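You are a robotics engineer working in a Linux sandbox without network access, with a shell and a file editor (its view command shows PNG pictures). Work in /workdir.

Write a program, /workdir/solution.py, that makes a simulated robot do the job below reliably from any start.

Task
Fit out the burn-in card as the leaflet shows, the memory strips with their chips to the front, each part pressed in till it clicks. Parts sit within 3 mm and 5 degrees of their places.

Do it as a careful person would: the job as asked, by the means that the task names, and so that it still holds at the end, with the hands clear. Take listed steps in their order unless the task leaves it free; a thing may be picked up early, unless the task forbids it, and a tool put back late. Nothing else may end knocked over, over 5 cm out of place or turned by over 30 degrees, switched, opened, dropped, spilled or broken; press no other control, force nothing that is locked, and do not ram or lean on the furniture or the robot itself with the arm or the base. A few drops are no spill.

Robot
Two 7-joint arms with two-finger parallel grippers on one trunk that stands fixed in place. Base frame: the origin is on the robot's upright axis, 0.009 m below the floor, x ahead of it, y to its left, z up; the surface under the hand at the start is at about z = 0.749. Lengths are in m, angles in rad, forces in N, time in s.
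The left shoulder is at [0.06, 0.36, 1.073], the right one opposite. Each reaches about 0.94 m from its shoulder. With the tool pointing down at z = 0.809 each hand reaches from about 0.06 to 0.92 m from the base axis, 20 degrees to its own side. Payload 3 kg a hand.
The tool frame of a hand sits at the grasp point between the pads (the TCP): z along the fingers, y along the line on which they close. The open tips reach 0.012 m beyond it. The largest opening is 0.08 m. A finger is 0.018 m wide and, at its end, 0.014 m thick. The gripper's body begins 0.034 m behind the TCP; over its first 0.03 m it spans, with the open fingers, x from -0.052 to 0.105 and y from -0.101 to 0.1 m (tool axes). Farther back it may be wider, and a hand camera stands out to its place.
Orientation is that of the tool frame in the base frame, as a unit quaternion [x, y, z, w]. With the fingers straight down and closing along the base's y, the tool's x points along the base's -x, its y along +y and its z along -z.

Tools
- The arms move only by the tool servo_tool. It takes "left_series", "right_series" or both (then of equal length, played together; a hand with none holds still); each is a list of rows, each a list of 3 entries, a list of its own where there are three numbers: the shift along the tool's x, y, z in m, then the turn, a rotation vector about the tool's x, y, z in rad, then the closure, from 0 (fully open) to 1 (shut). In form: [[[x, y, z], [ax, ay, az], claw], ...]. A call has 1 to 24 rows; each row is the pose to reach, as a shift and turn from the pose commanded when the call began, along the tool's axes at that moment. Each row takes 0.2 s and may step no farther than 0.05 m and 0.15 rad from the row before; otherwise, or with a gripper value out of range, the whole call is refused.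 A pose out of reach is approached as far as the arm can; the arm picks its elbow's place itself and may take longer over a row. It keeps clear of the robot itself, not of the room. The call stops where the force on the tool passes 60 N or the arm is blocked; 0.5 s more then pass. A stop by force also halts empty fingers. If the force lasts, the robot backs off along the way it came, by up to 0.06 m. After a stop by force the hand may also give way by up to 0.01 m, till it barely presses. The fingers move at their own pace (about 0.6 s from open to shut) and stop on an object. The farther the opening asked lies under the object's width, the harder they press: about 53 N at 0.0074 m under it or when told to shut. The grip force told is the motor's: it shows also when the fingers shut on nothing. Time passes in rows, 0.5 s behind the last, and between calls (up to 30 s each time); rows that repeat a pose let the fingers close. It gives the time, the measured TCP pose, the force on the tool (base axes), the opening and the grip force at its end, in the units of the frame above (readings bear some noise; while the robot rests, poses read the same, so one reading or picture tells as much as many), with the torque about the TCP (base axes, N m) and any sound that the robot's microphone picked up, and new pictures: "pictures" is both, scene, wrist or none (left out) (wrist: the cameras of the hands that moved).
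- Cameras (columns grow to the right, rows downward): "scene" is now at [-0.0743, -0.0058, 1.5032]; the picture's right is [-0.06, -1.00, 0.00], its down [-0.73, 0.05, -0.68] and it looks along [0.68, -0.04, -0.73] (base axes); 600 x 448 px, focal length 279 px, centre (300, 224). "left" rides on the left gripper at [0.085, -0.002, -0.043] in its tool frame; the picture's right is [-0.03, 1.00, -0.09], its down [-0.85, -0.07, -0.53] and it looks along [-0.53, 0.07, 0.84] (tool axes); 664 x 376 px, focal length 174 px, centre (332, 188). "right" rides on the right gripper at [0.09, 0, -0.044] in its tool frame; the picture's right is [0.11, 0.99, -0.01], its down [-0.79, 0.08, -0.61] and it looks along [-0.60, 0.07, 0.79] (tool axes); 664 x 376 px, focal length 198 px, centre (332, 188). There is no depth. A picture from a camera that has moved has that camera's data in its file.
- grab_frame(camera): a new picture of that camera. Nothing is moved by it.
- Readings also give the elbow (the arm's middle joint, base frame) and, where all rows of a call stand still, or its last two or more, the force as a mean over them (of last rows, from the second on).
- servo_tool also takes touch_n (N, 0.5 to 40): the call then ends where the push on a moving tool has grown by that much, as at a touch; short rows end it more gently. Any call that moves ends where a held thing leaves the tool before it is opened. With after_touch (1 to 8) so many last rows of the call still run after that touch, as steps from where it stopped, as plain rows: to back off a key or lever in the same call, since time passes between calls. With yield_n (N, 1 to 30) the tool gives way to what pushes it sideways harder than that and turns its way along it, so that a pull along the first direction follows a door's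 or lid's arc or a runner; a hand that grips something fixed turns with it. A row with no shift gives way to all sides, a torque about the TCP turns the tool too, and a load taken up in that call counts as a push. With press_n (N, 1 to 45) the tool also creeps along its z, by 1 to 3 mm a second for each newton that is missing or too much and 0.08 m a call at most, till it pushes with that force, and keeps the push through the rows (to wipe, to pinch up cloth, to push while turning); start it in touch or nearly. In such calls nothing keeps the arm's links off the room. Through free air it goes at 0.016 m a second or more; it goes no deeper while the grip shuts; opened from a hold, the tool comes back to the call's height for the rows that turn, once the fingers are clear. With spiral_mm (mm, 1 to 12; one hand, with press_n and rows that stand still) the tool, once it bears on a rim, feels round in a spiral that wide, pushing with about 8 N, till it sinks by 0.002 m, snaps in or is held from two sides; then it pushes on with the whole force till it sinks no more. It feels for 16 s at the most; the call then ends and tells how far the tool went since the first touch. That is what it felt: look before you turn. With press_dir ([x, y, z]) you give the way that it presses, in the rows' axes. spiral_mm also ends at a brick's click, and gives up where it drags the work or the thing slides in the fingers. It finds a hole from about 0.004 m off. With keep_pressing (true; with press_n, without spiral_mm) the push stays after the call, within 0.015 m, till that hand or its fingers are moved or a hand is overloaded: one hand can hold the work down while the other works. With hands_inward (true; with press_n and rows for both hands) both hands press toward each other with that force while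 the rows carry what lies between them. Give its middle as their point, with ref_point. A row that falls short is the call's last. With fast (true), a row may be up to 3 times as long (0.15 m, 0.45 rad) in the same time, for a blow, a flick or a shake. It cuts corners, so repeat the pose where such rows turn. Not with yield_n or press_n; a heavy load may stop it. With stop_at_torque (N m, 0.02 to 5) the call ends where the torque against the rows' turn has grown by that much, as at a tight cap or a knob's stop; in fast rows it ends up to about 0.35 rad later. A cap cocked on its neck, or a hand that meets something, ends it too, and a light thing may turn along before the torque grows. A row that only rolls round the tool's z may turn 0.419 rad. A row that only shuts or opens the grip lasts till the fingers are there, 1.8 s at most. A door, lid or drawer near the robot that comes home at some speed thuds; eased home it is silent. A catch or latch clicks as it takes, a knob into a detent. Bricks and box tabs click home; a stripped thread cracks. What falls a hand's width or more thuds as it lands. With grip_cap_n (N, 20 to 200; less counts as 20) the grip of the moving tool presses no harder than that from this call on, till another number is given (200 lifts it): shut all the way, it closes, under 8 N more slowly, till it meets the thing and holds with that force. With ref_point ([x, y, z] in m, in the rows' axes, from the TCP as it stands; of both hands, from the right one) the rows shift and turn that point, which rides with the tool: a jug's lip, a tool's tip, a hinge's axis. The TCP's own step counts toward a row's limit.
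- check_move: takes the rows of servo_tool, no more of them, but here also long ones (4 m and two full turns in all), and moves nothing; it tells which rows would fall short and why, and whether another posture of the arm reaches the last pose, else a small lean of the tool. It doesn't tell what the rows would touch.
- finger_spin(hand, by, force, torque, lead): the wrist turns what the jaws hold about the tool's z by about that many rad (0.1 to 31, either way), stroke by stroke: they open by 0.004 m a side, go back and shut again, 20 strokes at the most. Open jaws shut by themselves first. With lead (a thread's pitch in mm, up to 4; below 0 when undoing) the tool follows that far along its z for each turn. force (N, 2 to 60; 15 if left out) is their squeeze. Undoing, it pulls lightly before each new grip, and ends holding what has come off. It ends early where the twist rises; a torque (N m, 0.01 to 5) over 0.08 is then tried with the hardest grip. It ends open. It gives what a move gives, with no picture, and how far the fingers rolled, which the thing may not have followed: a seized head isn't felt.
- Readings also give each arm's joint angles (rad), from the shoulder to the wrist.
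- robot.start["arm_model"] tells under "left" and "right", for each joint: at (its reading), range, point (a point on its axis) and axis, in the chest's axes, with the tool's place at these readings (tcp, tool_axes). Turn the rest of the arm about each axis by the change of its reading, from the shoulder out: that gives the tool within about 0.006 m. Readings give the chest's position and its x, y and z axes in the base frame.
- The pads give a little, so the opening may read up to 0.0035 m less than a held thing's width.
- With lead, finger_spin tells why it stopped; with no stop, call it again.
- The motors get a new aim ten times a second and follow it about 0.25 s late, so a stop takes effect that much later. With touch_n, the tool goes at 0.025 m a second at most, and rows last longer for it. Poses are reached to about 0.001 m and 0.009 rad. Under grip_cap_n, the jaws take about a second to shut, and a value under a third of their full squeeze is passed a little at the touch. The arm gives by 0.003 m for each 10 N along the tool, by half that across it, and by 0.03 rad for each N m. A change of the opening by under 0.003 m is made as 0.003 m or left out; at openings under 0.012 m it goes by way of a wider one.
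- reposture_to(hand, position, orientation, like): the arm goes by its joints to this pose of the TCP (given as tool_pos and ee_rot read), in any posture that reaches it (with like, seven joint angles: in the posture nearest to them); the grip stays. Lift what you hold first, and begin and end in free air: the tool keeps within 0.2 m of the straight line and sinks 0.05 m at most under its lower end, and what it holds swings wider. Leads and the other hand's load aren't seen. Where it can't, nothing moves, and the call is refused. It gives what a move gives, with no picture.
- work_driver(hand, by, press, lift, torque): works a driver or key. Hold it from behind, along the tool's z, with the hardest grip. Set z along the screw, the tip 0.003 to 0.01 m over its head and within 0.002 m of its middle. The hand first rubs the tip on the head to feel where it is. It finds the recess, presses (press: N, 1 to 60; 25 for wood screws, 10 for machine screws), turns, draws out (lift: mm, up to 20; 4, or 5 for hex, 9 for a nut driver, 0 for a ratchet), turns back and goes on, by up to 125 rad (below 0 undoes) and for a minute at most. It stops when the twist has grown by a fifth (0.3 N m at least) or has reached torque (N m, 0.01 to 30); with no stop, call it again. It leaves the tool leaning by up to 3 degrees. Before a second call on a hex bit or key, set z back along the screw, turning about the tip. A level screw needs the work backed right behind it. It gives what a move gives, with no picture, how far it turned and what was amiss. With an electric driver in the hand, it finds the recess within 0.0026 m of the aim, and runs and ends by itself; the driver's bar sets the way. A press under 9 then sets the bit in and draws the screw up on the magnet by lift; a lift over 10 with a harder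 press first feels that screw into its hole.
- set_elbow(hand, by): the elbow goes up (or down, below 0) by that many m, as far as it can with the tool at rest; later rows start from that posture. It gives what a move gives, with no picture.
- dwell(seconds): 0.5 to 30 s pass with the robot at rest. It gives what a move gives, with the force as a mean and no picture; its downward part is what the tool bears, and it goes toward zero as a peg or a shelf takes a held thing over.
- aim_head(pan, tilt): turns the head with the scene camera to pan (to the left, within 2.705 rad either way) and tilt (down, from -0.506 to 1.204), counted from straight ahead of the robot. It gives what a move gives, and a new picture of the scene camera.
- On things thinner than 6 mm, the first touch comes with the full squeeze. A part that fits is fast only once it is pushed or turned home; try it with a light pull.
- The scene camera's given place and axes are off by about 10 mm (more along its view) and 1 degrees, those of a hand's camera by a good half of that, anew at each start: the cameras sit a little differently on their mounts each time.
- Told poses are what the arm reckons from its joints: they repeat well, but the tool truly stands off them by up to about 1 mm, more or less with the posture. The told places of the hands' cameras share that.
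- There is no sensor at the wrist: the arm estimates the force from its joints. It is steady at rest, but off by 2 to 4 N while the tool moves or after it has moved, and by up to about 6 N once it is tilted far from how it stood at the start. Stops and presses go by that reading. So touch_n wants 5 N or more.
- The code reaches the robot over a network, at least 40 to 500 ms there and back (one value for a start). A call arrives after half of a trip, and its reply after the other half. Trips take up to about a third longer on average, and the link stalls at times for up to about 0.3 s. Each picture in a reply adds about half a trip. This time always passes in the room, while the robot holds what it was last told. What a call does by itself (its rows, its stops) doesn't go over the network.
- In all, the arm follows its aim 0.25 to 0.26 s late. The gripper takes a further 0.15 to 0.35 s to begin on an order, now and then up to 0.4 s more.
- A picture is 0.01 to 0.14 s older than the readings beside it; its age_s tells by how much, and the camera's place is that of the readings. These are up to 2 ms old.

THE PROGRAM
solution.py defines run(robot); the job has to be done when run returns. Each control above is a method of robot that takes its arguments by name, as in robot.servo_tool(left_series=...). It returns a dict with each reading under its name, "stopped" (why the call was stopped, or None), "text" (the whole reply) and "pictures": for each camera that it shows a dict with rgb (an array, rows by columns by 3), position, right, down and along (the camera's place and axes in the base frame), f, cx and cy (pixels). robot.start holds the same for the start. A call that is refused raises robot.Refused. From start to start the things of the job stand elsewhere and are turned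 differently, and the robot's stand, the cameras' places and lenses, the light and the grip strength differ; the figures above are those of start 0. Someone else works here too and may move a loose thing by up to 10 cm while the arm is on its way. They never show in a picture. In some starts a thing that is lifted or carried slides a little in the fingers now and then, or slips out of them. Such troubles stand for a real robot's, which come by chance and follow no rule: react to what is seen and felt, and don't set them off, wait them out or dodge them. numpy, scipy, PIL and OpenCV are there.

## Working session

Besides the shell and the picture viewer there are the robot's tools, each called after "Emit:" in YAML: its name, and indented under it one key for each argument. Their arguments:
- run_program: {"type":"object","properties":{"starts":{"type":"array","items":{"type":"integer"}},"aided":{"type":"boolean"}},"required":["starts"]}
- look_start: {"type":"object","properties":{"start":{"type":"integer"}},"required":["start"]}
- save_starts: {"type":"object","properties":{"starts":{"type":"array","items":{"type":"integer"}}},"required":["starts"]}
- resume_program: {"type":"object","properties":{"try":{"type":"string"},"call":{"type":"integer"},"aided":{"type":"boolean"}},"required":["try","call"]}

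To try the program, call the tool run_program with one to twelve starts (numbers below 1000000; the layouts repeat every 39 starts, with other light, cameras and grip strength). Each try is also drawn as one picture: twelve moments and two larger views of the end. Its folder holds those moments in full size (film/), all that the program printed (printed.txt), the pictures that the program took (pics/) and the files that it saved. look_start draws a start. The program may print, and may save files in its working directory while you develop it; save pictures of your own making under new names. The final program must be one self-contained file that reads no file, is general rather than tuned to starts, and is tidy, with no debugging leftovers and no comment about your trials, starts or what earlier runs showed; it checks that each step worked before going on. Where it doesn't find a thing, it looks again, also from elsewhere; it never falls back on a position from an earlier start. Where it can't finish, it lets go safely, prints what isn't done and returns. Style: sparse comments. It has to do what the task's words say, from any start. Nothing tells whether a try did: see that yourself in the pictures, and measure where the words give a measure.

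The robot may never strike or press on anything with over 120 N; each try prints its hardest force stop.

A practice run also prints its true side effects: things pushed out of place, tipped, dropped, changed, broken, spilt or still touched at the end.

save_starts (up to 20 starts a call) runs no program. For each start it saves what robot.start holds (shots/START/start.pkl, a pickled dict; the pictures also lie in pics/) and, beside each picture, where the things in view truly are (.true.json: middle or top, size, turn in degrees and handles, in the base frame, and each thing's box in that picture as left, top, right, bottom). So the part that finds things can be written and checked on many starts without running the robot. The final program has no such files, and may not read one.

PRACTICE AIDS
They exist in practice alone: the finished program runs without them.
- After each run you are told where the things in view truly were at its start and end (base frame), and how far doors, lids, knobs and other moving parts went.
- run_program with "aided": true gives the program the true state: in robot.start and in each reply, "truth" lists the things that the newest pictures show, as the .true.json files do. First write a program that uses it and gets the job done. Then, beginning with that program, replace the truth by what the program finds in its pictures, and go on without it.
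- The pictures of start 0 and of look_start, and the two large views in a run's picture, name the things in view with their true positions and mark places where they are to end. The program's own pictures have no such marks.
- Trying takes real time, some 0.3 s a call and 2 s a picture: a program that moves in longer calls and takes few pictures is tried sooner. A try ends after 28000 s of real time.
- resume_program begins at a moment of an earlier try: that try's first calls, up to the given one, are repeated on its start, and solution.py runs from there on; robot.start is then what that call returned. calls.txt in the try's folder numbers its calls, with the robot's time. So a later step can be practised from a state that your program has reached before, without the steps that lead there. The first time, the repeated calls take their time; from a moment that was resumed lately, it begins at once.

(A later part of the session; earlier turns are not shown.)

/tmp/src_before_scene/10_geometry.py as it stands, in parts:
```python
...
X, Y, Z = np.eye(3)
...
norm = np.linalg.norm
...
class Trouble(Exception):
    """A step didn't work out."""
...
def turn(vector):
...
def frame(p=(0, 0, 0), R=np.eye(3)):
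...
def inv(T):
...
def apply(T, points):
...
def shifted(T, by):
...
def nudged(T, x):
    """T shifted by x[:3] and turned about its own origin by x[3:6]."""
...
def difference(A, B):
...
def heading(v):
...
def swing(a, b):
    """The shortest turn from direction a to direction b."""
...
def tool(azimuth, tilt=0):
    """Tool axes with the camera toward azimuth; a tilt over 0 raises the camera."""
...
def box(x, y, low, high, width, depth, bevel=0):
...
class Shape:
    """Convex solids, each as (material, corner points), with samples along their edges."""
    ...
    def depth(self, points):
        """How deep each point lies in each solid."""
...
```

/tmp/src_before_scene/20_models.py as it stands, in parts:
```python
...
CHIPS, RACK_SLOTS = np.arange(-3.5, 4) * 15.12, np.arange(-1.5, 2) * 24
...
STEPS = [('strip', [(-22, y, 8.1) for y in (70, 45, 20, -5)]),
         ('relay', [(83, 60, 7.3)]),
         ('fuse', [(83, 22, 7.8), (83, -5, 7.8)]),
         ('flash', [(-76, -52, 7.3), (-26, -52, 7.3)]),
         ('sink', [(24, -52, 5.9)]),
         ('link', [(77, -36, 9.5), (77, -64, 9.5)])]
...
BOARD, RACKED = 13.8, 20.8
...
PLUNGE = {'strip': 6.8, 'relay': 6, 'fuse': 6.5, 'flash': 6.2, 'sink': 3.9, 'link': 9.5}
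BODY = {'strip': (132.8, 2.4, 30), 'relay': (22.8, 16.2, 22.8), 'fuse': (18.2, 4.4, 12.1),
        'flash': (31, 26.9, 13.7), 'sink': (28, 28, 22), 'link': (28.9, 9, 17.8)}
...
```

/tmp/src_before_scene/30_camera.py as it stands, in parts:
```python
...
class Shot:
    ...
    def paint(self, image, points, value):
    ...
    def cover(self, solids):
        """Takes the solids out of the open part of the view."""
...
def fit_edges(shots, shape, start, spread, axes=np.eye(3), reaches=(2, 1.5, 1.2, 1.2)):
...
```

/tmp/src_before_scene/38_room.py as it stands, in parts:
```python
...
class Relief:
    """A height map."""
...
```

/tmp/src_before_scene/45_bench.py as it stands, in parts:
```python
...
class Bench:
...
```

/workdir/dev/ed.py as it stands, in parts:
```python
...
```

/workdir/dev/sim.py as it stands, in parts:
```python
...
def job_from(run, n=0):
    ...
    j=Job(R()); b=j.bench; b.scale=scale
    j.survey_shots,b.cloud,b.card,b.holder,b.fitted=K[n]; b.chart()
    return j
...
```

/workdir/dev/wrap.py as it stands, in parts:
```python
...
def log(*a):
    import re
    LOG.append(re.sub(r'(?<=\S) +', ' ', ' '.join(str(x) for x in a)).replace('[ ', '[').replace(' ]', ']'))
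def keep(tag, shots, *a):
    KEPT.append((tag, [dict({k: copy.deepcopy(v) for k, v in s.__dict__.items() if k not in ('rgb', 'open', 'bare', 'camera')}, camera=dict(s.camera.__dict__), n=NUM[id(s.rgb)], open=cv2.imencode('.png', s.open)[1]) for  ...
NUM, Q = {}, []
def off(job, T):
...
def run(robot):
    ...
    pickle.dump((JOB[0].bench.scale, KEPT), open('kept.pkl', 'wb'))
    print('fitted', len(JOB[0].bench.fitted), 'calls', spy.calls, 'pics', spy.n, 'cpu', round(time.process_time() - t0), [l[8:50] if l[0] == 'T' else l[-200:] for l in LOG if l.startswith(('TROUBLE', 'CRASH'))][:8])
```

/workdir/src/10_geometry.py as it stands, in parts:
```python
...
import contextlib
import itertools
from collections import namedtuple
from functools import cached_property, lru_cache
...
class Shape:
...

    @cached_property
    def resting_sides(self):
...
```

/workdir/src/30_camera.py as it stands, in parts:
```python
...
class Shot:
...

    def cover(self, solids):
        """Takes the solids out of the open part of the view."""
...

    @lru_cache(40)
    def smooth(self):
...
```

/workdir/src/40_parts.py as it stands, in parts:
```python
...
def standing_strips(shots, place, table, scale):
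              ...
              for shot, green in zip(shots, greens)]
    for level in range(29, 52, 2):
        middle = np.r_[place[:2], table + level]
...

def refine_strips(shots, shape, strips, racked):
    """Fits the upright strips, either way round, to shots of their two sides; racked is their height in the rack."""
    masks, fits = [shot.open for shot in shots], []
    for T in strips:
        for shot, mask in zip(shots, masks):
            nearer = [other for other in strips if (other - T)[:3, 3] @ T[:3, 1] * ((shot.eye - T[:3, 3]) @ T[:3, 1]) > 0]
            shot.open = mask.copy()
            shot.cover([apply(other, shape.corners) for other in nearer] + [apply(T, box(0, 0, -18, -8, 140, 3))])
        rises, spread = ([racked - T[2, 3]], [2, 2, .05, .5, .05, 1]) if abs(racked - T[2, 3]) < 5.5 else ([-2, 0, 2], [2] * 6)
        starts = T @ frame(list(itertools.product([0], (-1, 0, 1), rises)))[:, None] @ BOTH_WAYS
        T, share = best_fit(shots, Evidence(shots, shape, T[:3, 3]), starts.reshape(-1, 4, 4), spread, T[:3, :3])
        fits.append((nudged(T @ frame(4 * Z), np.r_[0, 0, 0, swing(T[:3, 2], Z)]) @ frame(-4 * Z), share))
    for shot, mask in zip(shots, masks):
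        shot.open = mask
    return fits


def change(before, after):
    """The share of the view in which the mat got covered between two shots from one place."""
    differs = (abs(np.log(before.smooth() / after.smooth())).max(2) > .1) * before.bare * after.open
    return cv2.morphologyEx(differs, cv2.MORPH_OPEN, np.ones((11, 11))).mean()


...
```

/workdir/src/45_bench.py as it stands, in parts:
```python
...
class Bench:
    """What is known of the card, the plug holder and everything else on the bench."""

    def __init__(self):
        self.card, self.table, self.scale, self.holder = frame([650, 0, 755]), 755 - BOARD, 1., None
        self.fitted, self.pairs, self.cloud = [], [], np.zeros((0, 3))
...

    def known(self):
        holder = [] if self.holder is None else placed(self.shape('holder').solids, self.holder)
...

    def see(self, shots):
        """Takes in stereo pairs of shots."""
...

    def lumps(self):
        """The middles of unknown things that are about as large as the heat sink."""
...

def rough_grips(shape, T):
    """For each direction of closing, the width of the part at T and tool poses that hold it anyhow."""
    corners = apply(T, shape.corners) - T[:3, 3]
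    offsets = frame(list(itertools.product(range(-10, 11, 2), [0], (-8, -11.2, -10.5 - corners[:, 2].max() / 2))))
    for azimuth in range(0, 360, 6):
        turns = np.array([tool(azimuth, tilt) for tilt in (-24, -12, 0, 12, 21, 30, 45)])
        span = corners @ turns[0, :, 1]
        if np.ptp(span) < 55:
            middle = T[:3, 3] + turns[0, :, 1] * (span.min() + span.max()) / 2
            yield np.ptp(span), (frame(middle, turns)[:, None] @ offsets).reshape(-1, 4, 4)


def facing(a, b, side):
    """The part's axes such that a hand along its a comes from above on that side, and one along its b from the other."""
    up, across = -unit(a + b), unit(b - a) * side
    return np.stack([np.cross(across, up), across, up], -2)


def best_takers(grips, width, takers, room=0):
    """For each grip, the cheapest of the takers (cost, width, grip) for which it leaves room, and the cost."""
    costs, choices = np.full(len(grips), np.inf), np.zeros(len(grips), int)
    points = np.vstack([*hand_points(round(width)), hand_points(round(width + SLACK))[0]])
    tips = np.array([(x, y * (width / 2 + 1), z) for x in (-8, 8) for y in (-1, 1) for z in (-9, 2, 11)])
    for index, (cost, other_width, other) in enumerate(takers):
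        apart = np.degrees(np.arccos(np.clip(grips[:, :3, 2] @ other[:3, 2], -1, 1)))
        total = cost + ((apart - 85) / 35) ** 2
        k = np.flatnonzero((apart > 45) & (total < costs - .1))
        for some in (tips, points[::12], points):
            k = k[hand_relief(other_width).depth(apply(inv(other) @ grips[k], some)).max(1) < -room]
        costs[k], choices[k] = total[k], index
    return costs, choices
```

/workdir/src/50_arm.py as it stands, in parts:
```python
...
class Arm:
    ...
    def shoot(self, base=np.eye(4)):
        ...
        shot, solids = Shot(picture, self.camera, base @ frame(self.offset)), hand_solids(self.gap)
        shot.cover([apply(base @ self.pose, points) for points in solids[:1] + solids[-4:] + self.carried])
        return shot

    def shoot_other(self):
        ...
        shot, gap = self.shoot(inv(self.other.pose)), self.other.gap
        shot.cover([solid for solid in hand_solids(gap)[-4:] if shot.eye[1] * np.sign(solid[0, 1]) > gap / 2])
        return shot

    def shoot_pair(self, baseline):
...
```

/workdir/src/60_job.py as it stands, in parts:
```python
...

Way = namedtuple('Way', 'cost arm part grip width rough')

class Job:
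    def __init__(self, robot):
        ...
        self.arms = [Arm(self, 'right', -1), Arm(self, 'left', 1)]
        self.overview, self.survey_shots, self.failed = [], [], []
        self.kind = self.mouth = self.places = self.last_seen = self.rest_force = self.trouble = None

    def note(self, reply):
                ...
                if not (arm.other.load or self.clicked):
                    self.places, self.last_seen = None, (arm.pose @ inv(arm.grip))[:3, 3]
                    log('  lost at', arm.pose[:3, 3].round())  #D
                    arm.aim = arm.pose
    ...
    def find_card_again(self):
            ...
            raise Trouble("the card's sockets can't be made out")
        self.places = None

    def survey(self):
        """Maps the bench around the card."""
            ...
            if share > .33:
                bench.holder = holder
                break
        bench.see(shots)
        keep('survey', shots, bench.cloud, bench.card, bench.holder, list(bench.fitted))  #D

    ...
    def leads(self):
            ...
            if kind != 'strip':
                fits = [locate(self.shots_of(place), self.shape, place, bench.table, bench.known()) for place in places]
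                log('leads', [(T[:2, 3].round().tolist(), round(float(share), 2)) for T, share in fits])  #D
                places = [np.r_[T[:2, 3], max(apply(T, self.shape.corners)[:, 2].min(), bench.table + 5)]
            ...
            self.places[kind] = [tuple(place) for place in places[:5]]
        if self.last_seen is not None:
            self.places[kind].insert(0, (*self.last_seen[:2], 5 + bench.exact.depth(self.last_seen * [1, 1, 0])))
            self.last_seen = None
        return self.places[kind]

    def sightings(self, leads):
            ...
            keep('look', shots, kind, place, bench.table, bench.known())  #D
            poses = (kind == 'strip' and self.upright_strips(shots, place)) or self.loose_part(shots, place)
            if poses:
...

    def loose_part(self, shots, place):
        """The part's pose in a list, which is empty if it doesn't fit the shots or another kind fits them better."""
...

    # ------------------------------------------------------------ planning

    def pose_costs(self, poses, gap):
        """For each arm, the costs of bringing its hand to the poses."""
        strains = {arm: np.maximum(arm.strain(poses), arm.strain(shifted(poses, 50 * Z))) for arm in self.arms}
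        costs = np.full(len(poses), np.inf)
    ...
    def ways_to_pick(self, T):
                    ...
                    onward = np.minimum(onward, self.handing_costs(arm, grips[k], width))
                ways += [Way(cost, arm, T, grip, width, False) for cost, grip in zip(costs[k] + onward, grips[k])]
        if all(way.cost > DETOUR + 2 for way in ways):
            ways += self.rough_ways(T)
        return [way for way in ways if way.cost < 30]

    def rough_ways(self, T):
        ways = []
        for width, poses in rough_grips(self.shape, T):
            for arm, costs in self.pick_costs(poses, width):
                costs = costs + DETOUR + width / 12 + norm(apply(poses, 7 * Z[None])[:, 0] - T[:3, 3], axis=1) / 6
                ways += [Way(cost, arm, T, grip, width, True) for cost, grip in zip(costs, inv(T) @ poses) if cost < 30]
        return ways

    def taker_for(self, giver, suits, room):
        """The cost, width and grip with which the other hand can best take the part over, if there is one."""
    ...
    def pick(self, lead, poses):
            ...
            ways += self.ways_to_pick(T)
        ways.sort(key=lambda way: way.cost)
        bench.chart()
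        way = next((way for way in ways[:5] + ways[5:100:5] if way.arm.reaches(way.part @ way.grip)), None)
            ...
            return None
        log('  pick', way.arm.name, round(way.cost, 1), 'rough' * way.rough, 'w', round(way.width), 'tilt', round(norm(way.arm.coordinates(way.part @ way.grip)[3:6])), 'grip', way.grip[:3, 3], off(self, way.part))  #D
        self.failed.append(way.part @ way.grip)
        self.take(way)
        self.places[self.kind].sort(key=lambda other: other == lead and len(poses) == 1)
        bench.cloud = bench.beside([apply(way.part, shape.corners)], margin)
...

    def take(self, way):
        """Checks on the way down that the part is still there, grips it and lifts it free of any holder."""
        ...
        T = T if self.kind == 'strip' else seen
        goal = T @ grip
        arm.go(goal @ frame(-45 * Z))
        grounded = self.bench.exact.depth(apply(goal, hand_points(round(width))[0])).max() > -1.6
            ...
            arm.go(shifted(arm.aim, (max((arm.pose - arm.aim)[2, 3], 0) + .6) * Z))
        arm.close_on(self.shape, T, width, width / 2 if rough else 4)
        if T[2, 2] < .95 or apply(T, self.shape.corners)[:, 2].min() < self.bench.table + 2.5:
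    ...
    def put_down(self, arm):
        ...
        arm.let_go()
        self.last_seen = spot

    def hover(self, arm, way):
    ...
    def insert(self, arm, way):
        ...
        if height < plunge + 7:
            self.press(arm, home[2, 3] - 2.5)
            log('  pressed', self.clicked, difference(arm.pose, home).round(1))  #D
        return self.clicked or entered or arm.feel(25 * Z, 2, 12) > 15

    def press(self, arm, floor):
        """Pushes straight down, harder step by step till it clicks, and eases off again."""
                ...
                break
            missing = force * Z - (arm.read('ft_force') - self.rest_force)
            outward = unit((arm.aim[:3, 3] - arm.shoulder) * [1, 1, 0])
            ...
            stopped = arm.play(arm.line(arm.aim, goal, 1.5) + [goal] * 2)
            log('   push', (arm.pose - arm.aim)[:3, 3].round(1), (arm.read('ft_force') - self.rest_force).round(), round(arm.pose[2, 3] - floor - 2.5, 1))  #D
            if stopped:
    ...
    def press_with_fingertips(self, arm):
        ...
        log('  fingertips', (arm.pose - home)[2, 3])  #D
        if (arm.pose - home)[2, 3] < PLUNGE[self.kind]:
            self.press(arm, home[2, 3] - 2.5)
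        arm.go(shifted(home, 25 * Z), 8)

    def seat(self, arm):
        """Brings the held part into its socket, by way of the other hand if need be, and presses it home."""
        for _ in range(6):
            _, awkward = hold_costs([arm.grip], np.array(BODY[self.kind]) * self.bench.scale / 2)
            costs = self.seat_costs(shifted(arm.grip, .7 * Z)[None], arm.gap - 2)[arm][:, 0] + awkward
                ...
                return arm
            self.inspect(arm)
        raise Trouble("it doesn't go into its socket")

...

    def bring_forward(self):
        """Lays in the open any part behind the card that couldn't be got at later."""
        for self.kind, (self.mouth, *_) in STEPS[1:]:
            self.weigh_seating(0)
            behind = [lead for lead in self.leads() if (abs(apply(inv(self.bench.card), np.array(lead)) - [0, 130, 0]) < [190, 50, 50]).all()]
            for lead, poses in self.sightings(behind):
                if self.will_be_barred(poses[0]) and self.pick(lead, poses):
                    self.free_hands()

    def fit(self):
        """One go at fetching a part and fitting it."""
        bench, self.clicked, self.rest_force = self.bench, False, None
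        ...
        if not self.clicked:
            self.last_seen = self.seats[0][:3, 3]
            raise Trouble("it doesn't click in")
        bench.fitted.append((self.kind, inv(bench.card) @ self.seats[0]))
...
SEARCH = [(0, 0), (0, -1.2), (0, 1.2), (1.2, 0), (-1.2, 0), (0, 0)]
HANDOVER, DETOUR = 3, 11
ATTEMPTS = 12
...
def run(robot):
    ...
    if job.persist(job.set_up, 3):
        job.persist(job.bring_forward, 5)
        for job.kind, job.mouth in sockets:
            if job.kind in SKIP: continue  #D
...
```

```bash
cd /workdir/dev && python3 - <<'E'
from ed import *
# bench
sub('45','''"""What is known of the card, the plug holder and everything else on the bench."""''','''"""What is known of the card, the stands for the parts and everything else on the bench."""''')
sub('45',"self.card, self.table, self.scale, self.holder = frame([650, 0, 755]), 755 - BOARD, 1., None","self.card, self.table, self.scale, self.stands = frame([650, 0, 755]), 755 - BOARD, 1., {}")
between('45',"    def known(self):","    def see(self",'''    def known(self, strips=()):
        things = [*self.stands.items(), *(('strip', T) for T in strips)]
        return placed(self.card_solids(), self.card) + [solid for kind, T in things for solid in placed(self.shape(kind).solids, T)]

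    def is_on_card(self, T):
        return (abs((inv(self.card) @ T)[:2, 3]) < [110, 90]).all() and T[2, 3] > self.card[2, 3]

    def is_fitted(self, T):
        return any((abs((inv(self.card @ seat) @ T)[:3, 3]) < np.array(BODY[kind]) / 2 + [0, 4 * (kind == 'strip'), 0]).all()
                   for kind, seat in self.fitted)

    def is_racked(self, T):
        slots = np.outer(RACK_SLOTS, Y) + RACKED * Z
        return 'rack' in self.stands and norm(apply(self.stands['rack'], slots * self.scale) - T[:3, 3], axis=1).min() < 5

''')
between('45',"def rough_grips(","def facing(",'''def rough_grips(shape, T):
    """For each direction of closing, the width of the part at T and tool poses that hold it anyhow."""
    long = np.ptp(shape.corners) > 100
    corners = (shape.corners * [not long, 1, 1]) @ T[:3, :3].T
    middles = apply(T, np.outer(range(-60, 61, 6) if long else [0], X))
    offsets = itertools.product([0] if long else range(-10, 11, 2), [0], (-2, -5, -8, -11.2, -10.5 - corners[:, 2].max() / 2))
    offsets = frame([offset for offset in offsets if long or offset[2] < -7])
    for azimuth in heading(T[:3, 0]) + np.arange(0, 360, 180 if long else 6):
        turns = np.array([tool(azimuth, tilt) for tilt in (-24, -12, 0, 12, 21, 30, 45)])
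        span = corners @ turns[0, :, 1]
        poses = frame(middles[:, None] + turns[0, :, 1] * (span.min() + span.max()) / 2, turns)
        yield np.ptp(span), (poses[:, :, None] @ offsets).reshape(-1, 4, 4)


def touches(shape, T):
    """Tool poses in which the closed fingertips rest on the part at T, and how far off its middle they do."""
    top = Relief(*AREA).add_solids([apply(T, shape.corners)]).grown(1.5)
    half = int(shape.corners[:, 0].max())
    spots = list(itertools.product(range(-half, half + 1, half // 3), range(-15, 16, 3), [0]))
    turns = np.array([tool(azimuth) for azimuth in range(0, 360, 45)])
    poses = frame(T[:3, 3], turn(Z * heading(T[:3, 0]))) @ frame(np.array(spots)[:, None], turns).reshape(-1, 4, 4)
    tips = apply(poses, fingertips(0))
    depths = top.depth(tips) - 1.5
    bearing = (depths > depths.max(1, keepdims=True) - 1) & (depths > -50)
    k = np.flatnonzero(bearing.sum(1) > 4)
    middles = (tips[k] * bearing[k, :, None]).sum(1) / bearing[k].sum(1)[:, None]
    off = norm((middles - T[:3, 3])[:, :2], axis=1) / half + norm((middles - poses[k, :3, 3])[:, :2], axis=1) / 12
    return shifted(poses[k], np.outer(depths[k].max(1), Z)), off


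''')
sub('45','''    def lumps(self):''','''    def ways_out(self, shape, T):
        """The three best shifts, each with its cost, by which the part at T might slide into the open."""
        ground, body = Relief(*AREA, np.maximum(self.exact.heights, self.seen.heights)), skin([apply(T, shape.corners)], 3)
        pulls = turn(np.outer(heading(T[:3, 0]) + np.arange(0, 360, 15), Z)) @ X * min(np.ptp(shape.corners), 55)
        track = body + np.linspace(0, 1, 12)[:, None, None, None] * pulls[:, None]
        snags = np.clip(ground.depth(track) - np.maximum(ground.depth(body), 0) - .5, 0, 3).mean((0, 2))
        costs = 30 * snags + np.clip(ground.grown(20).depth(track[-1]) - 20, 0, 4).mean(1)
        return [(costs[k], pulls[k]) for k in np.argsort(costs)[:3]]

    def lumps(self):''')
# job
sub('60',"Way = namedtuple('Way', 'cost arm part grip width rough')","Way = namedtuple('Way', 'cost arm part grip width rough pull', defaults=(False, None))")
sub('60',"""        self.overview, self.survey_shots, self.failed = [], [], []
        self.kind = self.mouth = self.places = self.last_seen = self.rest_force = self.trouble = None
""","""        self.overview, self.survey_shots, self.failed, self.hints = [], [], [], {kind: [] for kind in BODY}
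        self.kind = self.mouth = self.places = self.rest_force = self.trouble = None
""")
sub('60',"""                    self.places, self.last_seen = None, (arm.pose @ inv(arm.grip))[:3, 3]
""","""                    self.places = None
                    self.hints[self.kind] += [(arm.pose @ inv(arm.grip))[:3, 3]] * 2
""")
sub('60',"bench.holder = holder","bench.stands['holder'] = holder")
sub('60',"bench.card, bench.holder, list","bench.card, bench.stands, list")
sub('60',"""                fits = [locate(self.shots_of(place), self.shape, place, bench.table, bench.known()) for place in places]
""","""                scene = Shape(bench.known(), spacing=4)
                fits = [locate(self.shots_of(place), self.shape, place, bench.table, scene) for place in places]
""")
sub('60',"""        if self.last_seen is not None:
            self.places[kind].insert(0, (*self.last_seen[:2], 5 + bench.exact.depth(self.last_seen * [1, 1, 0])))
            self.last_seen = None
""","""        self.places[kind][:0] = [(x, y, 5 + bench.exact.depth(np.array([x, y, 0]))) for x, y, _ in self.hints[kind]]
        self.hints[kind] = []
""")
sub('60',"poses = (kind == 'strip' and self.upright_strips(shots, place)) or self.loose_part(shots, place)","poses = self.strips(shots, place) if kind == 'strip' else self.loose_part(shots, place)")
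between('60',"    def loose_part(","    # ------------------------------------------------------------ planning",'''    def loose_part(self, shots, place, racked=()):
        """The part's pose in a list, which is empty if it doesn't fit the shots or another kind fits them better."""
        bench, scene = self.bench, Shape(self.bench.known(racked), spacing=4)
        T, share = locate(shots, self.shape, place, bench.table, scene)
        log('  locate', T[:3, 3], round(share, 2), off(self, T))  #D
        if share < .5 or bench.is_fitted(T):
            return []
        for kind in BODY.keys() - {self.kind, 'strip'} if share < .7 and self.kind != 'strip' else ():
            rival, rival_share = locate(shots, bench.shape(kind), place, bench.table, scene)
            if rival_share > share and norm((rival - T)[:3, 3]) < 18:
                log('  rather', kind, round(rival_share, 2))  #D
                return []
        return [T]

    def strips(self, shots, place):
        """The poses of the strips near the place, in their rack or astray."""
        bench, upright = self.bench, self.upright_strips(shots, place)
        racked = list(filter(bench.is_racked, upright))
        for stray in self.loose_part(shots, place, racked) if len(racked + bench.fitted) < len(RACK_SLOTS) else ():
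            return [stray] + [T for T in upright if norm((apply(inv(stray) @ T, 15 * Z) - 15 * Z)[1:]) > 6]
        return upright

    def upright_strips(self, shots, place):
        """Also finds the rack in which they stand."""
        bench = self.bench
        strips = [T for T in standing_strips(shots, place, bench.table, bench.scale) if not bench.is_fitted(T)]
        if not strips:
            return []
        middle, across = np.mean(strips, 0)[:3, 3], .75 * strips[0][:3, 1]
        arm = self.nearest_arm(middle)
        shots = [arm.shoot() for _ in arm.views(middle, 150, (Z + across, Z - across))] + shots[2::2]
        keep('strips', shots, strips)  #D
        fits = refine_strips(shots, self.shape, strips, bench.table + RACKED * bench.scale)
        for (T, share), S in zip(fits, strips): log('  strip', difference(inv(S) @ T, np.eye(4)).round(1), round(share, 2), off(self, T))  #D
        rack, share = locate_rack(shots, bench.shape('rack'), [T for T, _ in fits], bench.table, bench.scale)
        log('  rack', rack[:2, 3], round(share, 2))  #D
        if share > .42:
            bench.stands['rack'] = rack
        return [T for T, share in fits if share > (.25 if bench.is_racked(T) else .4)]

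''')
sub('60',"strains = {arm: np.maximum(arm.strain(poses), arm.strain(shifted(poses, 50 * Z))) for arm in self.arms}","strains = {arm: arm.strain(np.array([poses, shifted(poses, 50 * Z), poses @ frame(-45 * Z)])).max(0) for arm in self.arms}")
sub('60',"ways += [Way(cost, arm, T, grip, width, False) for","ways += [Way(cost, arm, T, grip, width) for")
sub('60',"""            ways += self.rough_ways(T)
        return [way for way in ways if way.cost < 30]
""","""            ways += self.rough_ways(T)
        if all(way.cost > DRAG for way in ways):
            ways += self.dragging_ways(T)
        return [way for way in ways if way.cost < 40]
""")
sub('60',"""                costs = costs + DETOUR + width / 12 + norm(apply(poses, 7 * Z[None])[:, 0] - T[:3, 3], axis=1) / 6
""","""                off = norm(apply(inv(T) @ poses, 7 * Z[None])[:, 0] / [25 if self.kind == 'strip' else 6, 6, 6], axis=1)
                costs = costs + DETOUR + width / 12 + off
""".replace('off','aside'))
sub('60',"""    def taker_for(self""","""    def dragging_ways(self, T):
        (poses, aside), ways = touches(self.shape, T), []
        for snag, pull in self.bench.ways_out(self.shape, T) if len(poses) else ():
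            later = [self.pose_costs(shifted(poses, share * pull + .8 * Z), 0) for share in (.35, .7, 1)]
            for arm, costs in self.pick_costs(poses, -SLACK):
                costs = costs + DRAG + snag + 3 * aside + np.max([each[arm] for each in later], 0)
                ways += [Way(cost, arm, T, grip, 0, True, pull) for cost, grip in zip(costs, inv(T) @ poses)]
        return ways

    def taker_for(self""")
sub('60',"HANDOVER, DETOUR = 3, 11","HANDOVER, DETOUR, DRAG = 3, 11, 17")
sub('60',"        ways.sort(key=lambda way: way.cost)\n","        ways.sort(key=lambda way: way.cost + 25 * bench.is_racked(way.part))\n")
sub('60',"'rough' * way.rough, 'w'","'rough' * way.rough, way.pull if way.pull is not None else '', 'w'")
sub('60',"""        self.take(way)
""","""        if way.pull is not None:
            self.drag(way)
            raise Trouble('it had to be drawn into the open first')
        self.take(way)
""")
between('60',"    def take(self","        goal = T @ grip\n",'''    def come_near(self, way, gap):
        """Brings the hand close to the part and checks that it is still there; gives its pose and the shot."""
        way.arm.jaws = gap
        way.arm.travel(way.part @ way.grip @ frame(-45 * Z))
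        shot = way.arm.shoot()
        seen, share = fit_edges([shot], self.shape, way.part, (1, 1, .3, .01, .01, 1), reaches=(3, 2, 1.5, 1.2))
        log('  confirm', difference(seen, way.part)[[0, 1, 2, 5]], round(share, 2))  #D
        keep('confirm', [shot], self.kind, way.part)  #D
        if share < (.2 if self.kind == 'strip' else .3):
            raise Trouble('it was moved')
        return way.part if self.kind == 'strip' else seen, shot

    def drag(self, way):
        arm, (T, _) = way.arm, self.come_near(way, 0)
        self.hints[self.kind].append(T[:3, 3] + way.pull * .8)
        arm.go(shifted(T @ way.grip, 18 * Z), 10)
        if arm.feel(-24 * Z, 1.5) < 11:
            start = shifted(arm.aim, -3 * Z)
            log('  drag', (arm.aim - T @ way.grip)[2, 3], arm.read('ft_force'))  #D
            arm.play([start] * 2 + arm.line(start, shifted(start, way.pull), 3))
            log('  dragged', (arm.aim - arm.pose)[:3, 3], arm.read('ft_force'))  #D
        arm.go(shifted(arm.aim, 30 * Z), 8)

    def take(self, way):
        """Grips the part and lifts it free of any stand."""
        arm, grip, width = way.arm, way.grip, way.width
        T, shot = self.come_near(way, width + SLACK)
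        above = arm.aim
''')
sub('60',"""        above = arm.aim
        goal = T @ grip
""","""        above, goal = arm.aim, T @ grip
""")
sub('60',"width / 2 if rough else 4)","width if way.rough else 4)")
sub('60',"        self.last_seen = spot\n","        self.hints[self.kind].append(spot)\n")
sub('60',"""            self.last_seen = self.seats[0][:3, 3]
""","""            self.hints[self.kind].append(self.seats[0][:3, 3])
""")
sub('60',"""            self.press(arm, home[2, 3] - 2.5)
            log('  pressed'""","""            self.press(arm, home, np.inf if entered else max(plunge + .3, height - 2.5))
            log('  pressed'""")
between('60',"    def press(self","            missing = force",'''    def press(self, arm, home, rim):
        """Pushes straight down, harder step by step till it clicks, but only gently while it is higher than the rim."""
        for force in (12, 20, 28, 36, 43, 48, 50):
            height = (arm.pose - home)[2, 3]
            if self.clicked or height < -2.5 or (force > 20 and height > rim):
                break
''')
sub('60',"round(arm.pose[2, 3] - floor - 2.5, 1))","round((arm.pose - home)[2, 3], 1))")
sub('60',"""        if (arm.pose - home)[2, 3] < PLUNGE[self.kind]:
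            self.press(arm, home[2, 3] - 2.5)
""","""        if (arm.pose - home)[2, 3] < PLUNGE[self.kind]:
            self.press(arm, home, PLUNGE[self.kind] - 1)
""")
sub('60',"""        for _ in range(6):
            _, awkward""","""        misses = 0
        for _ in range(6):
            _, awkward""".replace('misses','balked'))
sub('60',"""            self.inspect(arm)
        raise Trouble("it doesn't go into its socket")""","""            balked += 1
            if balked == 3:
                self.hints[self.kind].append(self.seats[0][:3, 3])
                break
            self.inspect(arm)
        raise Trouble("it doesn't go into its socket")""")
between('60',"    def bring_forward(self","    def fit(self",'''    def bring_forward(self):
        """Lays in the open any part of the kind that is on the card, or behind it where it couldn't be got at later."""
        bench, hinted = self.bench, len(self.hints[self.kind])
        leads = [lead for k, lead in enumerate(self.leads())
                 if k < hinted or (abs(apply(inv(bench.card), np.array(lead)) - [0, 130, 0]) < [190, 50, 50]).all()]
        self.weigh_seating(0)
        for lead, (T,) in self.sightings(leads):
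            if (bench.is_on_card(T) or self.will_be_barred(T)) and self.pick(lead, [T]):
                self.free_hands()

''')
sub('60',"""        job.persist(job.bring_forward, 5)
""","""        for job.kind, (job.mouth, *_) in STEPS[1:]:
            job.persist(job.bring_forward, 5)
""")
between('40',"def refine_strips(","def change(",'''def refine_strips(shots, shape, strips, racked):
    """Fits the upright strips, either way round, to shots of their two sides; racked is their height in the rack."""
    fits = []
    for T in strips:
        nearer = [[apply(other, shape.corners) for other in strips
                   if (other - T)[:3, 3] @ T[:3, 1] * ((shot.eye - T[:3, 3]) @ T[:3, 1]) > 0] for shot in shots]
        views = [shot.without(solids + [apply(T, box(0, 0, -18, -8, 140, 3))]) for shot, solids in zip(shots, nearer)]
        rises, spread = ([racked - T[2, 3]], [2, 2, .05, .5, .05, 1]) if abs(racked - T[2, 3]) < 5.5 else ([-2, 0, 2], [2] * 6)
        starts = T @ frame(list(itertools.product([0], (-1, 0, 1), rises)))[:, None] @ BOTH_WAYS
        T, share = best_fit(views, Evidence(views, shape, T[:3, 3]), starts.reshape(-1, 4, 4), spread, T[:3, :3])
        fits.append((nudged(T @ frame(4 * Z), np.r_[0, 0, 0, swing(T[:3, 2], Z)]) @ frame(-4 * Z), share))
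    return fits


def locate_rack(shots, shape, strips, table, scale):
    """The pose of the rack, taking it that one of the strips stands in it, and the share of its edges that agree."""
    views = [shot.without([apply(T, box(0, 0, -15, 15, 133, 1)) for T in strips]) for shot in shots]
    starts = [frame([*T[:2, 3], table], turn(Z * heading(T[:3, 0]))) @ frame((y * scale + .7) * Y) for T in strips for y in RACK_SLOTS]
    return max((fit_edges(views, shape, T, FLAT, reaches=(3, 2, 1.2)) for T in starts), key=lambda fit: fit[1])


''')
sub('40',"range(29, 52, 2)","range(29, 54, 2)")
between('30',"    def cover(self","    @cached_property",'''    def without(self, solids):
        """The shot with the solids taken out of the open part of its view."""
        shot, mask = copy.copy(self), np.ones_like(self.open)
        for points in solids:
            self.paint(mask, points, 0)
        shot.open = self.open & cv2.erode(mask, np.ones((5, 5), np.uint8), borderValue=0)
        return shot

''')
sub('10',"import itertools\n","import copy\nimport itertools\n")
sub('50',"""        shot.cover([apply(base @ self.pose, points) for points in solids[:1] + solids[-4:] + self.carried])
        return shot
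""","""        return shot.without([apply(base @ self.pose, points) for points in solids[:1] + solids[-4:] + self.carried])
""")
sub('50',"""        shot.cover([solid for solid in hand_solids(gap)[-4:] if shot.eye[1] * np.sign(solid[0, 1]) > gap / 2])
        return shot
""","""        return shot.without([solid for solid in hand_solids(gap)[-4:] if shot.eye[1] * np.sign(solid[0, 1]) > gap / 2])
""")
sub('30',"@lru_cache(40)","@lru_cache(16)")
s=open('wrap.py').read()
s=s.replace("    import re\n","    import re, resource\n    m = resource.getrusage(0).ru_maxrss // 1000\n    if m > MEM[0] + 20: MEM[0] = m; LOG.append(f'  mem {m}')\n").replace("NUM, Q = {}, []","NUM, Q, MEM = {}, [], [0]").replace("'cpu', round","'mem', MEM[0], 'cpu', round")
open('wrap.py','w').write(s)
s=open('sim.py').read().replace("b.holder,b.fitted=K[n];","b.stands,b.fitted=K[n]; b.table=b.card[2,3]-BOARD*scale; b.stands=b.stands if isinstance(b.stands,dict) else {'holder':b.stands};"); open('sim.py','w').write(s)
E
grep -n "last_seen\|\.cover(\|\.holder" ../src/*.py
cat > t.py <<'E'
from stray import *
from sim import *
import resource
P=pickle.load(open('/tmp/T.pkl','rb'))
def f(i):
    name,sc,S,place,table,known,truth=prep(i); T=P[i]; t0=time.time()
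    j=job_from(int(name)); b=j.bench; n=sum(m=='green' for m,_ in known); upto(j,n)
    b.known=lambda s=():known; b.see(S); j.weigh_seating()
    b.chart([apply(T,j.shape.corners)],12)
    W=j.ways_to_pick(T)+j.rough_ways(T)+j.dragging_ways(T); s=''
    for sel in (lambda w:not w.rough,lambda w:w.rough and w.pull is None,lambda w:w.pull is not None):
        w=min(filter(sel,W),key=lambda w:w.cost,default=None)
        s+=' | '+(f'{w.cost:.1f} w{w.width:.0f} {w.grip[:3,3].round()} {"" if w.pull is None else w.pull.round()}' if w else '-')
    return f'{i} {name} {n} tilt {np.degrees(np.arccos(T[2,2])):.0f} {time.time()-t0:.0f}s {resource.getrusage(0).ru_maxrss//1000}'+s
print(*pmap(f,[0,1,3,4,5,6,8,9,10,11,12,13,16,17,18]),sep='\n')
E
python3 t.py
```

```text
0 39 1 tilt 38 3s 571 | 12.4 w2 [-29.   0.  21.]  | 13.6 w19 [-24.   5.   6.]  | 19.1 w0 [-2.  8. 25.] [ -6. -55.   0.]
1 39 1 tilt 22 3s 572 | 2.2 w2 [ 2.  0. 10.]  | 12.2 w12 [-0.  4.  7.]  | 18.1 w0 [-2.  5. 27.] [-55.  -0.   0.]
3 40 2 tilt 37 3s 634 | 8.0 w2 [23.  0. 15.]  | 13.7 w19 [-16.   5.   6.]  | 22.2 w0 [-0.  8. 26.] [-42. -35.   0.]
4 40 2 tilt 76 3s 595 | 7.7 w30 [48. 11.  0.]  | 15.5 w29 [45. 11.  2.]  | 20.0 w0 [-1. 14. 16.] [52. 19.  0.]
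5 44 1 tilt 11 3s 681 | 1.5 w2 [0. 0. 8.]  | 11.8 w7 [0. 2. 8.]  | 17.9 w0 [-2.  2. 27.] [-54.   7.   0.]
6 44 1 tilt 37 3s 654 | 9.6 w2 [-14.   0.  20.]  | 13.4 w19 [-18.   5.   6.]  | 20.2 w0 [-2.  8. 25.] [-13. -53.   0.]
8 46 0 tilt 75 3s 735 | - | - | 22.1 w0 [  0. -16.  -5.] [-54.   8.   0.]
9 46 0 tilt 6 3s 702 | 4.3 w2 [-3.  0.  9.]  | 12.3 w4 [-1. -0.  8.]  | 25.5 w0 [ 64. -12.  25.] [ 32. -45.   0.]
10 46 0 tilt 92 2s 747 | 10.6 w29 [-20. -11.   0.]  | 13.7 w29 [-0. -8. -0.]  | 17.6 w0 [ -1. -14.  -1.] [ 54. -12.   0.]
11 49 1 tilt 90 3s 778 | 8.7 w30 [-45.  11.   0.]  | 16.6 w30 [-42.  11.  -0.]  | 19.3 w0 [ 0. 14. -0.] [-51. -21.   0.]
12 49 1 tilt 90 3s 747 | 8.3 w30 [-45. -11.   0.]  | 15.9 w30 [-18. -11.  -0.]  | 19.0 w0 [  0. -14.   6.] [ 22. -50.   0.]
13 49 1 tilt 94 2s 792 | 13.8 w30 [45. 10.  0.]  | 15.5 w30 [40.  8. -1.]  | 20.1 w0 [ -0.  14. -10.] [-48. -27.   0.]
16 52 0 tilt 86 3s 747 | 8.3 w30 [-32.  11.   0.]  | 14.8 w30 [-5. 12.  1.]  | 18.5 w0 [-1. 15.  1.] [-52. -18.   0.]
17 52 0 tilt 37 3s 792 | - | 13.5 w19 [2. 7. 8.]  | 19.4 w0 [-2.  8. 25.] [ 3. 55.  0.]
18 52 0 tilt 90 2s 747 | 13.1 w30 [-48.  11.   0.]  | 16.2 w30 [-62.  11.   0.]  | 19.8 w0 [-2. 14.  0.] [15. 53.  0.]
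```

```bash
cd /workdir; cat build.sh; wc -l src/*.py dev/*.py; cat dev/wrap.py; ls runs | tail -20
```

```text
cd /workdir; cat src/*.py dev/wrap.py > solution.py; [ -n "$1" ] && sed -i "s/^SKIP = ()/SKIP = '$1'/" solution.py; [ -n "$2" ] && sed -i "s/^DROP = {}/DROP = $2/" solution.py; python3 -c "import solution"
   193 src/10_geometry.py
    80 src/20_models.py
   112 src/30_camera.py
    75 src/35_card.py
    78 src/38_room.py
   342 src/40_parts.py
   231 src/45_bench.py
   276 src/50_arm.py
   667 src/60_job.py
    75 dev/collect.py
    27 dev/dims.py
    31 dev/drops.py
    10 dev/ed.py
    13 dev/faces.py
    22 dev/fitcard.py
    32 dev/fitparts.py
    84 dev/geo0.py
    14 dev/held.py
    14 dev/hm.py
    15 dev/kindstat.py
    66 dev/lib.py
    18 dev/lp.py
     9 dev/map.py
    17 dev/post.py
    21 dev/ps.py
    12 dev/q.py
    18 dev/recal.py
    17 dev/regress.py
    15 dev/sim.py
    34 dev/st.py
    24 dev/stiff.py
    20 dev/stray.py
    15 dev/t.py
    12 dev/t2.py
    10 dev/t3.py
    58 dev/wrap.py
  2757 total


import pickle, time, traceback, copy
np.set_printoptions(suppress=True, precision=2, linewidth=200)
SKIP = ()
DROP = {}
DICE = np.random.default_rng()
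KEPT, LOG, JOB, FAILS = [], [], [], []
NAMES = {'flash': 'flash carrier', 'sink': 'heat sink', 'relay': 'orange relay', 'fuse': 'blade fuse', 'link': 'bias link', 'strip': 'memory strip'}
def log(*a):
    import re, resource
    m = resource.getrusage(0).ru_maxrss // 1000
    if m > MEM[0] + 20: MEM[0] = m; LOG.append(f'  mem {m}')
    LOG.append(re.sub(r'(?<=\S) +', ' ', ' '.join(str(x) for x in a)).replace('[ ', '[').replace(' ]', ']'))
def keep(tag, shots, *a):
    KEPT.append((tag, [dict({k: copy.deepcopy(v) for k, v in s.__dict__.items() if k not in ('rgb', 'open', 'bare', 'camera')}, camera=dict(s.camera.__dict__), n=NUM[id(s.rgb)], open=cv2.imencode('.png', s.open)[1]) for s in shots], copy.deepcopy(a), len(LOG)))
NUM, Q, MEM = {}, [], [0]
def off(job, T):
    if 'truth' not in job.robot.start: return ''
    c = apply(T, (job.shape.corners.min(0) + job.shape.corners.max(0)) / 2)
    ts = [t for t in job.robot.truth if t['name'] == NAMES[job.kind]]
    if not ts: return 'off ?'
    t = min(ts, key=lambda t: norm(np.array(t['centre']) * 1000 - c)); m = 180 if job.kind == 'strip' else 90
    return f"off {(np.array(t['centre']) * 1000 - c).round(1)} yaw {(t['yaw'] - heading(T[:3, 0]) + m) % (2 * m) - m:.0f} tilt {t['tilt']}/{np.degrees(np.arccos(np.clip(T[2, 2], -1, 1))):.0f}"
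class Spy:
    def __init__(s, r): s.r, s.truth, s.n, s.calls = r, [], 0, 0
    def __getattr__(s, k):
        f = getattr(s.r, k)
        if k in ('start', 'Refused'): return f
        def g(**kw):
            hit = None
            if k == 'servo_tool' and DROP and len(kw) == 1:
                (key, rows), = kw.items(); arm = JOB[0].arms[key[0] == 'l']; job = JOB[0]
                steps = norm(np.diff([[0, 0, 0]] + [row[0] for row in rows], axis=0), axis=1)
                if arm.load and not arm.other.load and steps.sum() > .08:
                    hit = next((i for i in range(len(rows) - 1) if DICE.random() < DROP.get(job.kind, DROP.get('', 0)) * steps[i]), None)
            if hit is not None:
                loose = float(1 - min(arm.gap + 12, 80) / 80)
                f(**{key: [[a, b, c if i < hit - 1 else loose] for i, (a, b, c) in enumerate(rows[:hit + 2])]})
                r = dict(f(**{key: [[[0, 0, 0], [0, 0, 0], 1.]] * 2}), stopped='dropped')
            else: r = f(**kw)
            s.calls += 1
            if 'left_elbow' in r: Q.append((s.calls, len(LOG), r['time_s'], *[np.r_[r[n + '_joint angles'], r[n + '_elbow'], r[n + '_tool_pos'], r[n + '_ee_rot'], r[n + '_opening'], r[n + '_ft_force']] for n in ('right', 'left')]))
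            if r.get('truth'): s.truth = r['truth']
            if k == 'grab_frame': NUM[id(r['pictures'][kw['camera']]['rgb'])] = s.n; s.n += 1
            return r
        return g
_run, _Job = run, Job
def Job(robot):
    JOB.append(_Job(robot)); return JOB[-1]
def run(robot):
    t0, spy = time.process_time(), Spy(robot)
    try: _run(spy)
    except Exception: log('CRASH', traceback.format_exc()[-900:])
    open('log.txt', 'w').write('\n'.join(LOG) + '\n')
    pickle.dump(Q, open('q.pkl', 'wb'))
    pickle.dump((JOB[0].bench.scale, KEPT), open('kept.pkl', 'wb'))
    print('fitted', len(JOB[0].bench.fitted), 'calls', spy.calls, 'pics', spy.n, 'mem', MEM[0], 'cpu', round(time.process_time() - t0), [l[8:50] if l[0] == 'T' else l[-200:] for l in LOG if l.startswith(('TROUBLE', 'CRASH'))][:8])
023_start6
023_start7
023_start8
023_start9
024_start12
024_start13
024_start14
024_start9
025_start15
025_start16
025_start17
025_start18
026_start39
026_start40
026_start42
026_start44
026_start46
026_start49
026_start51
026_start52
```

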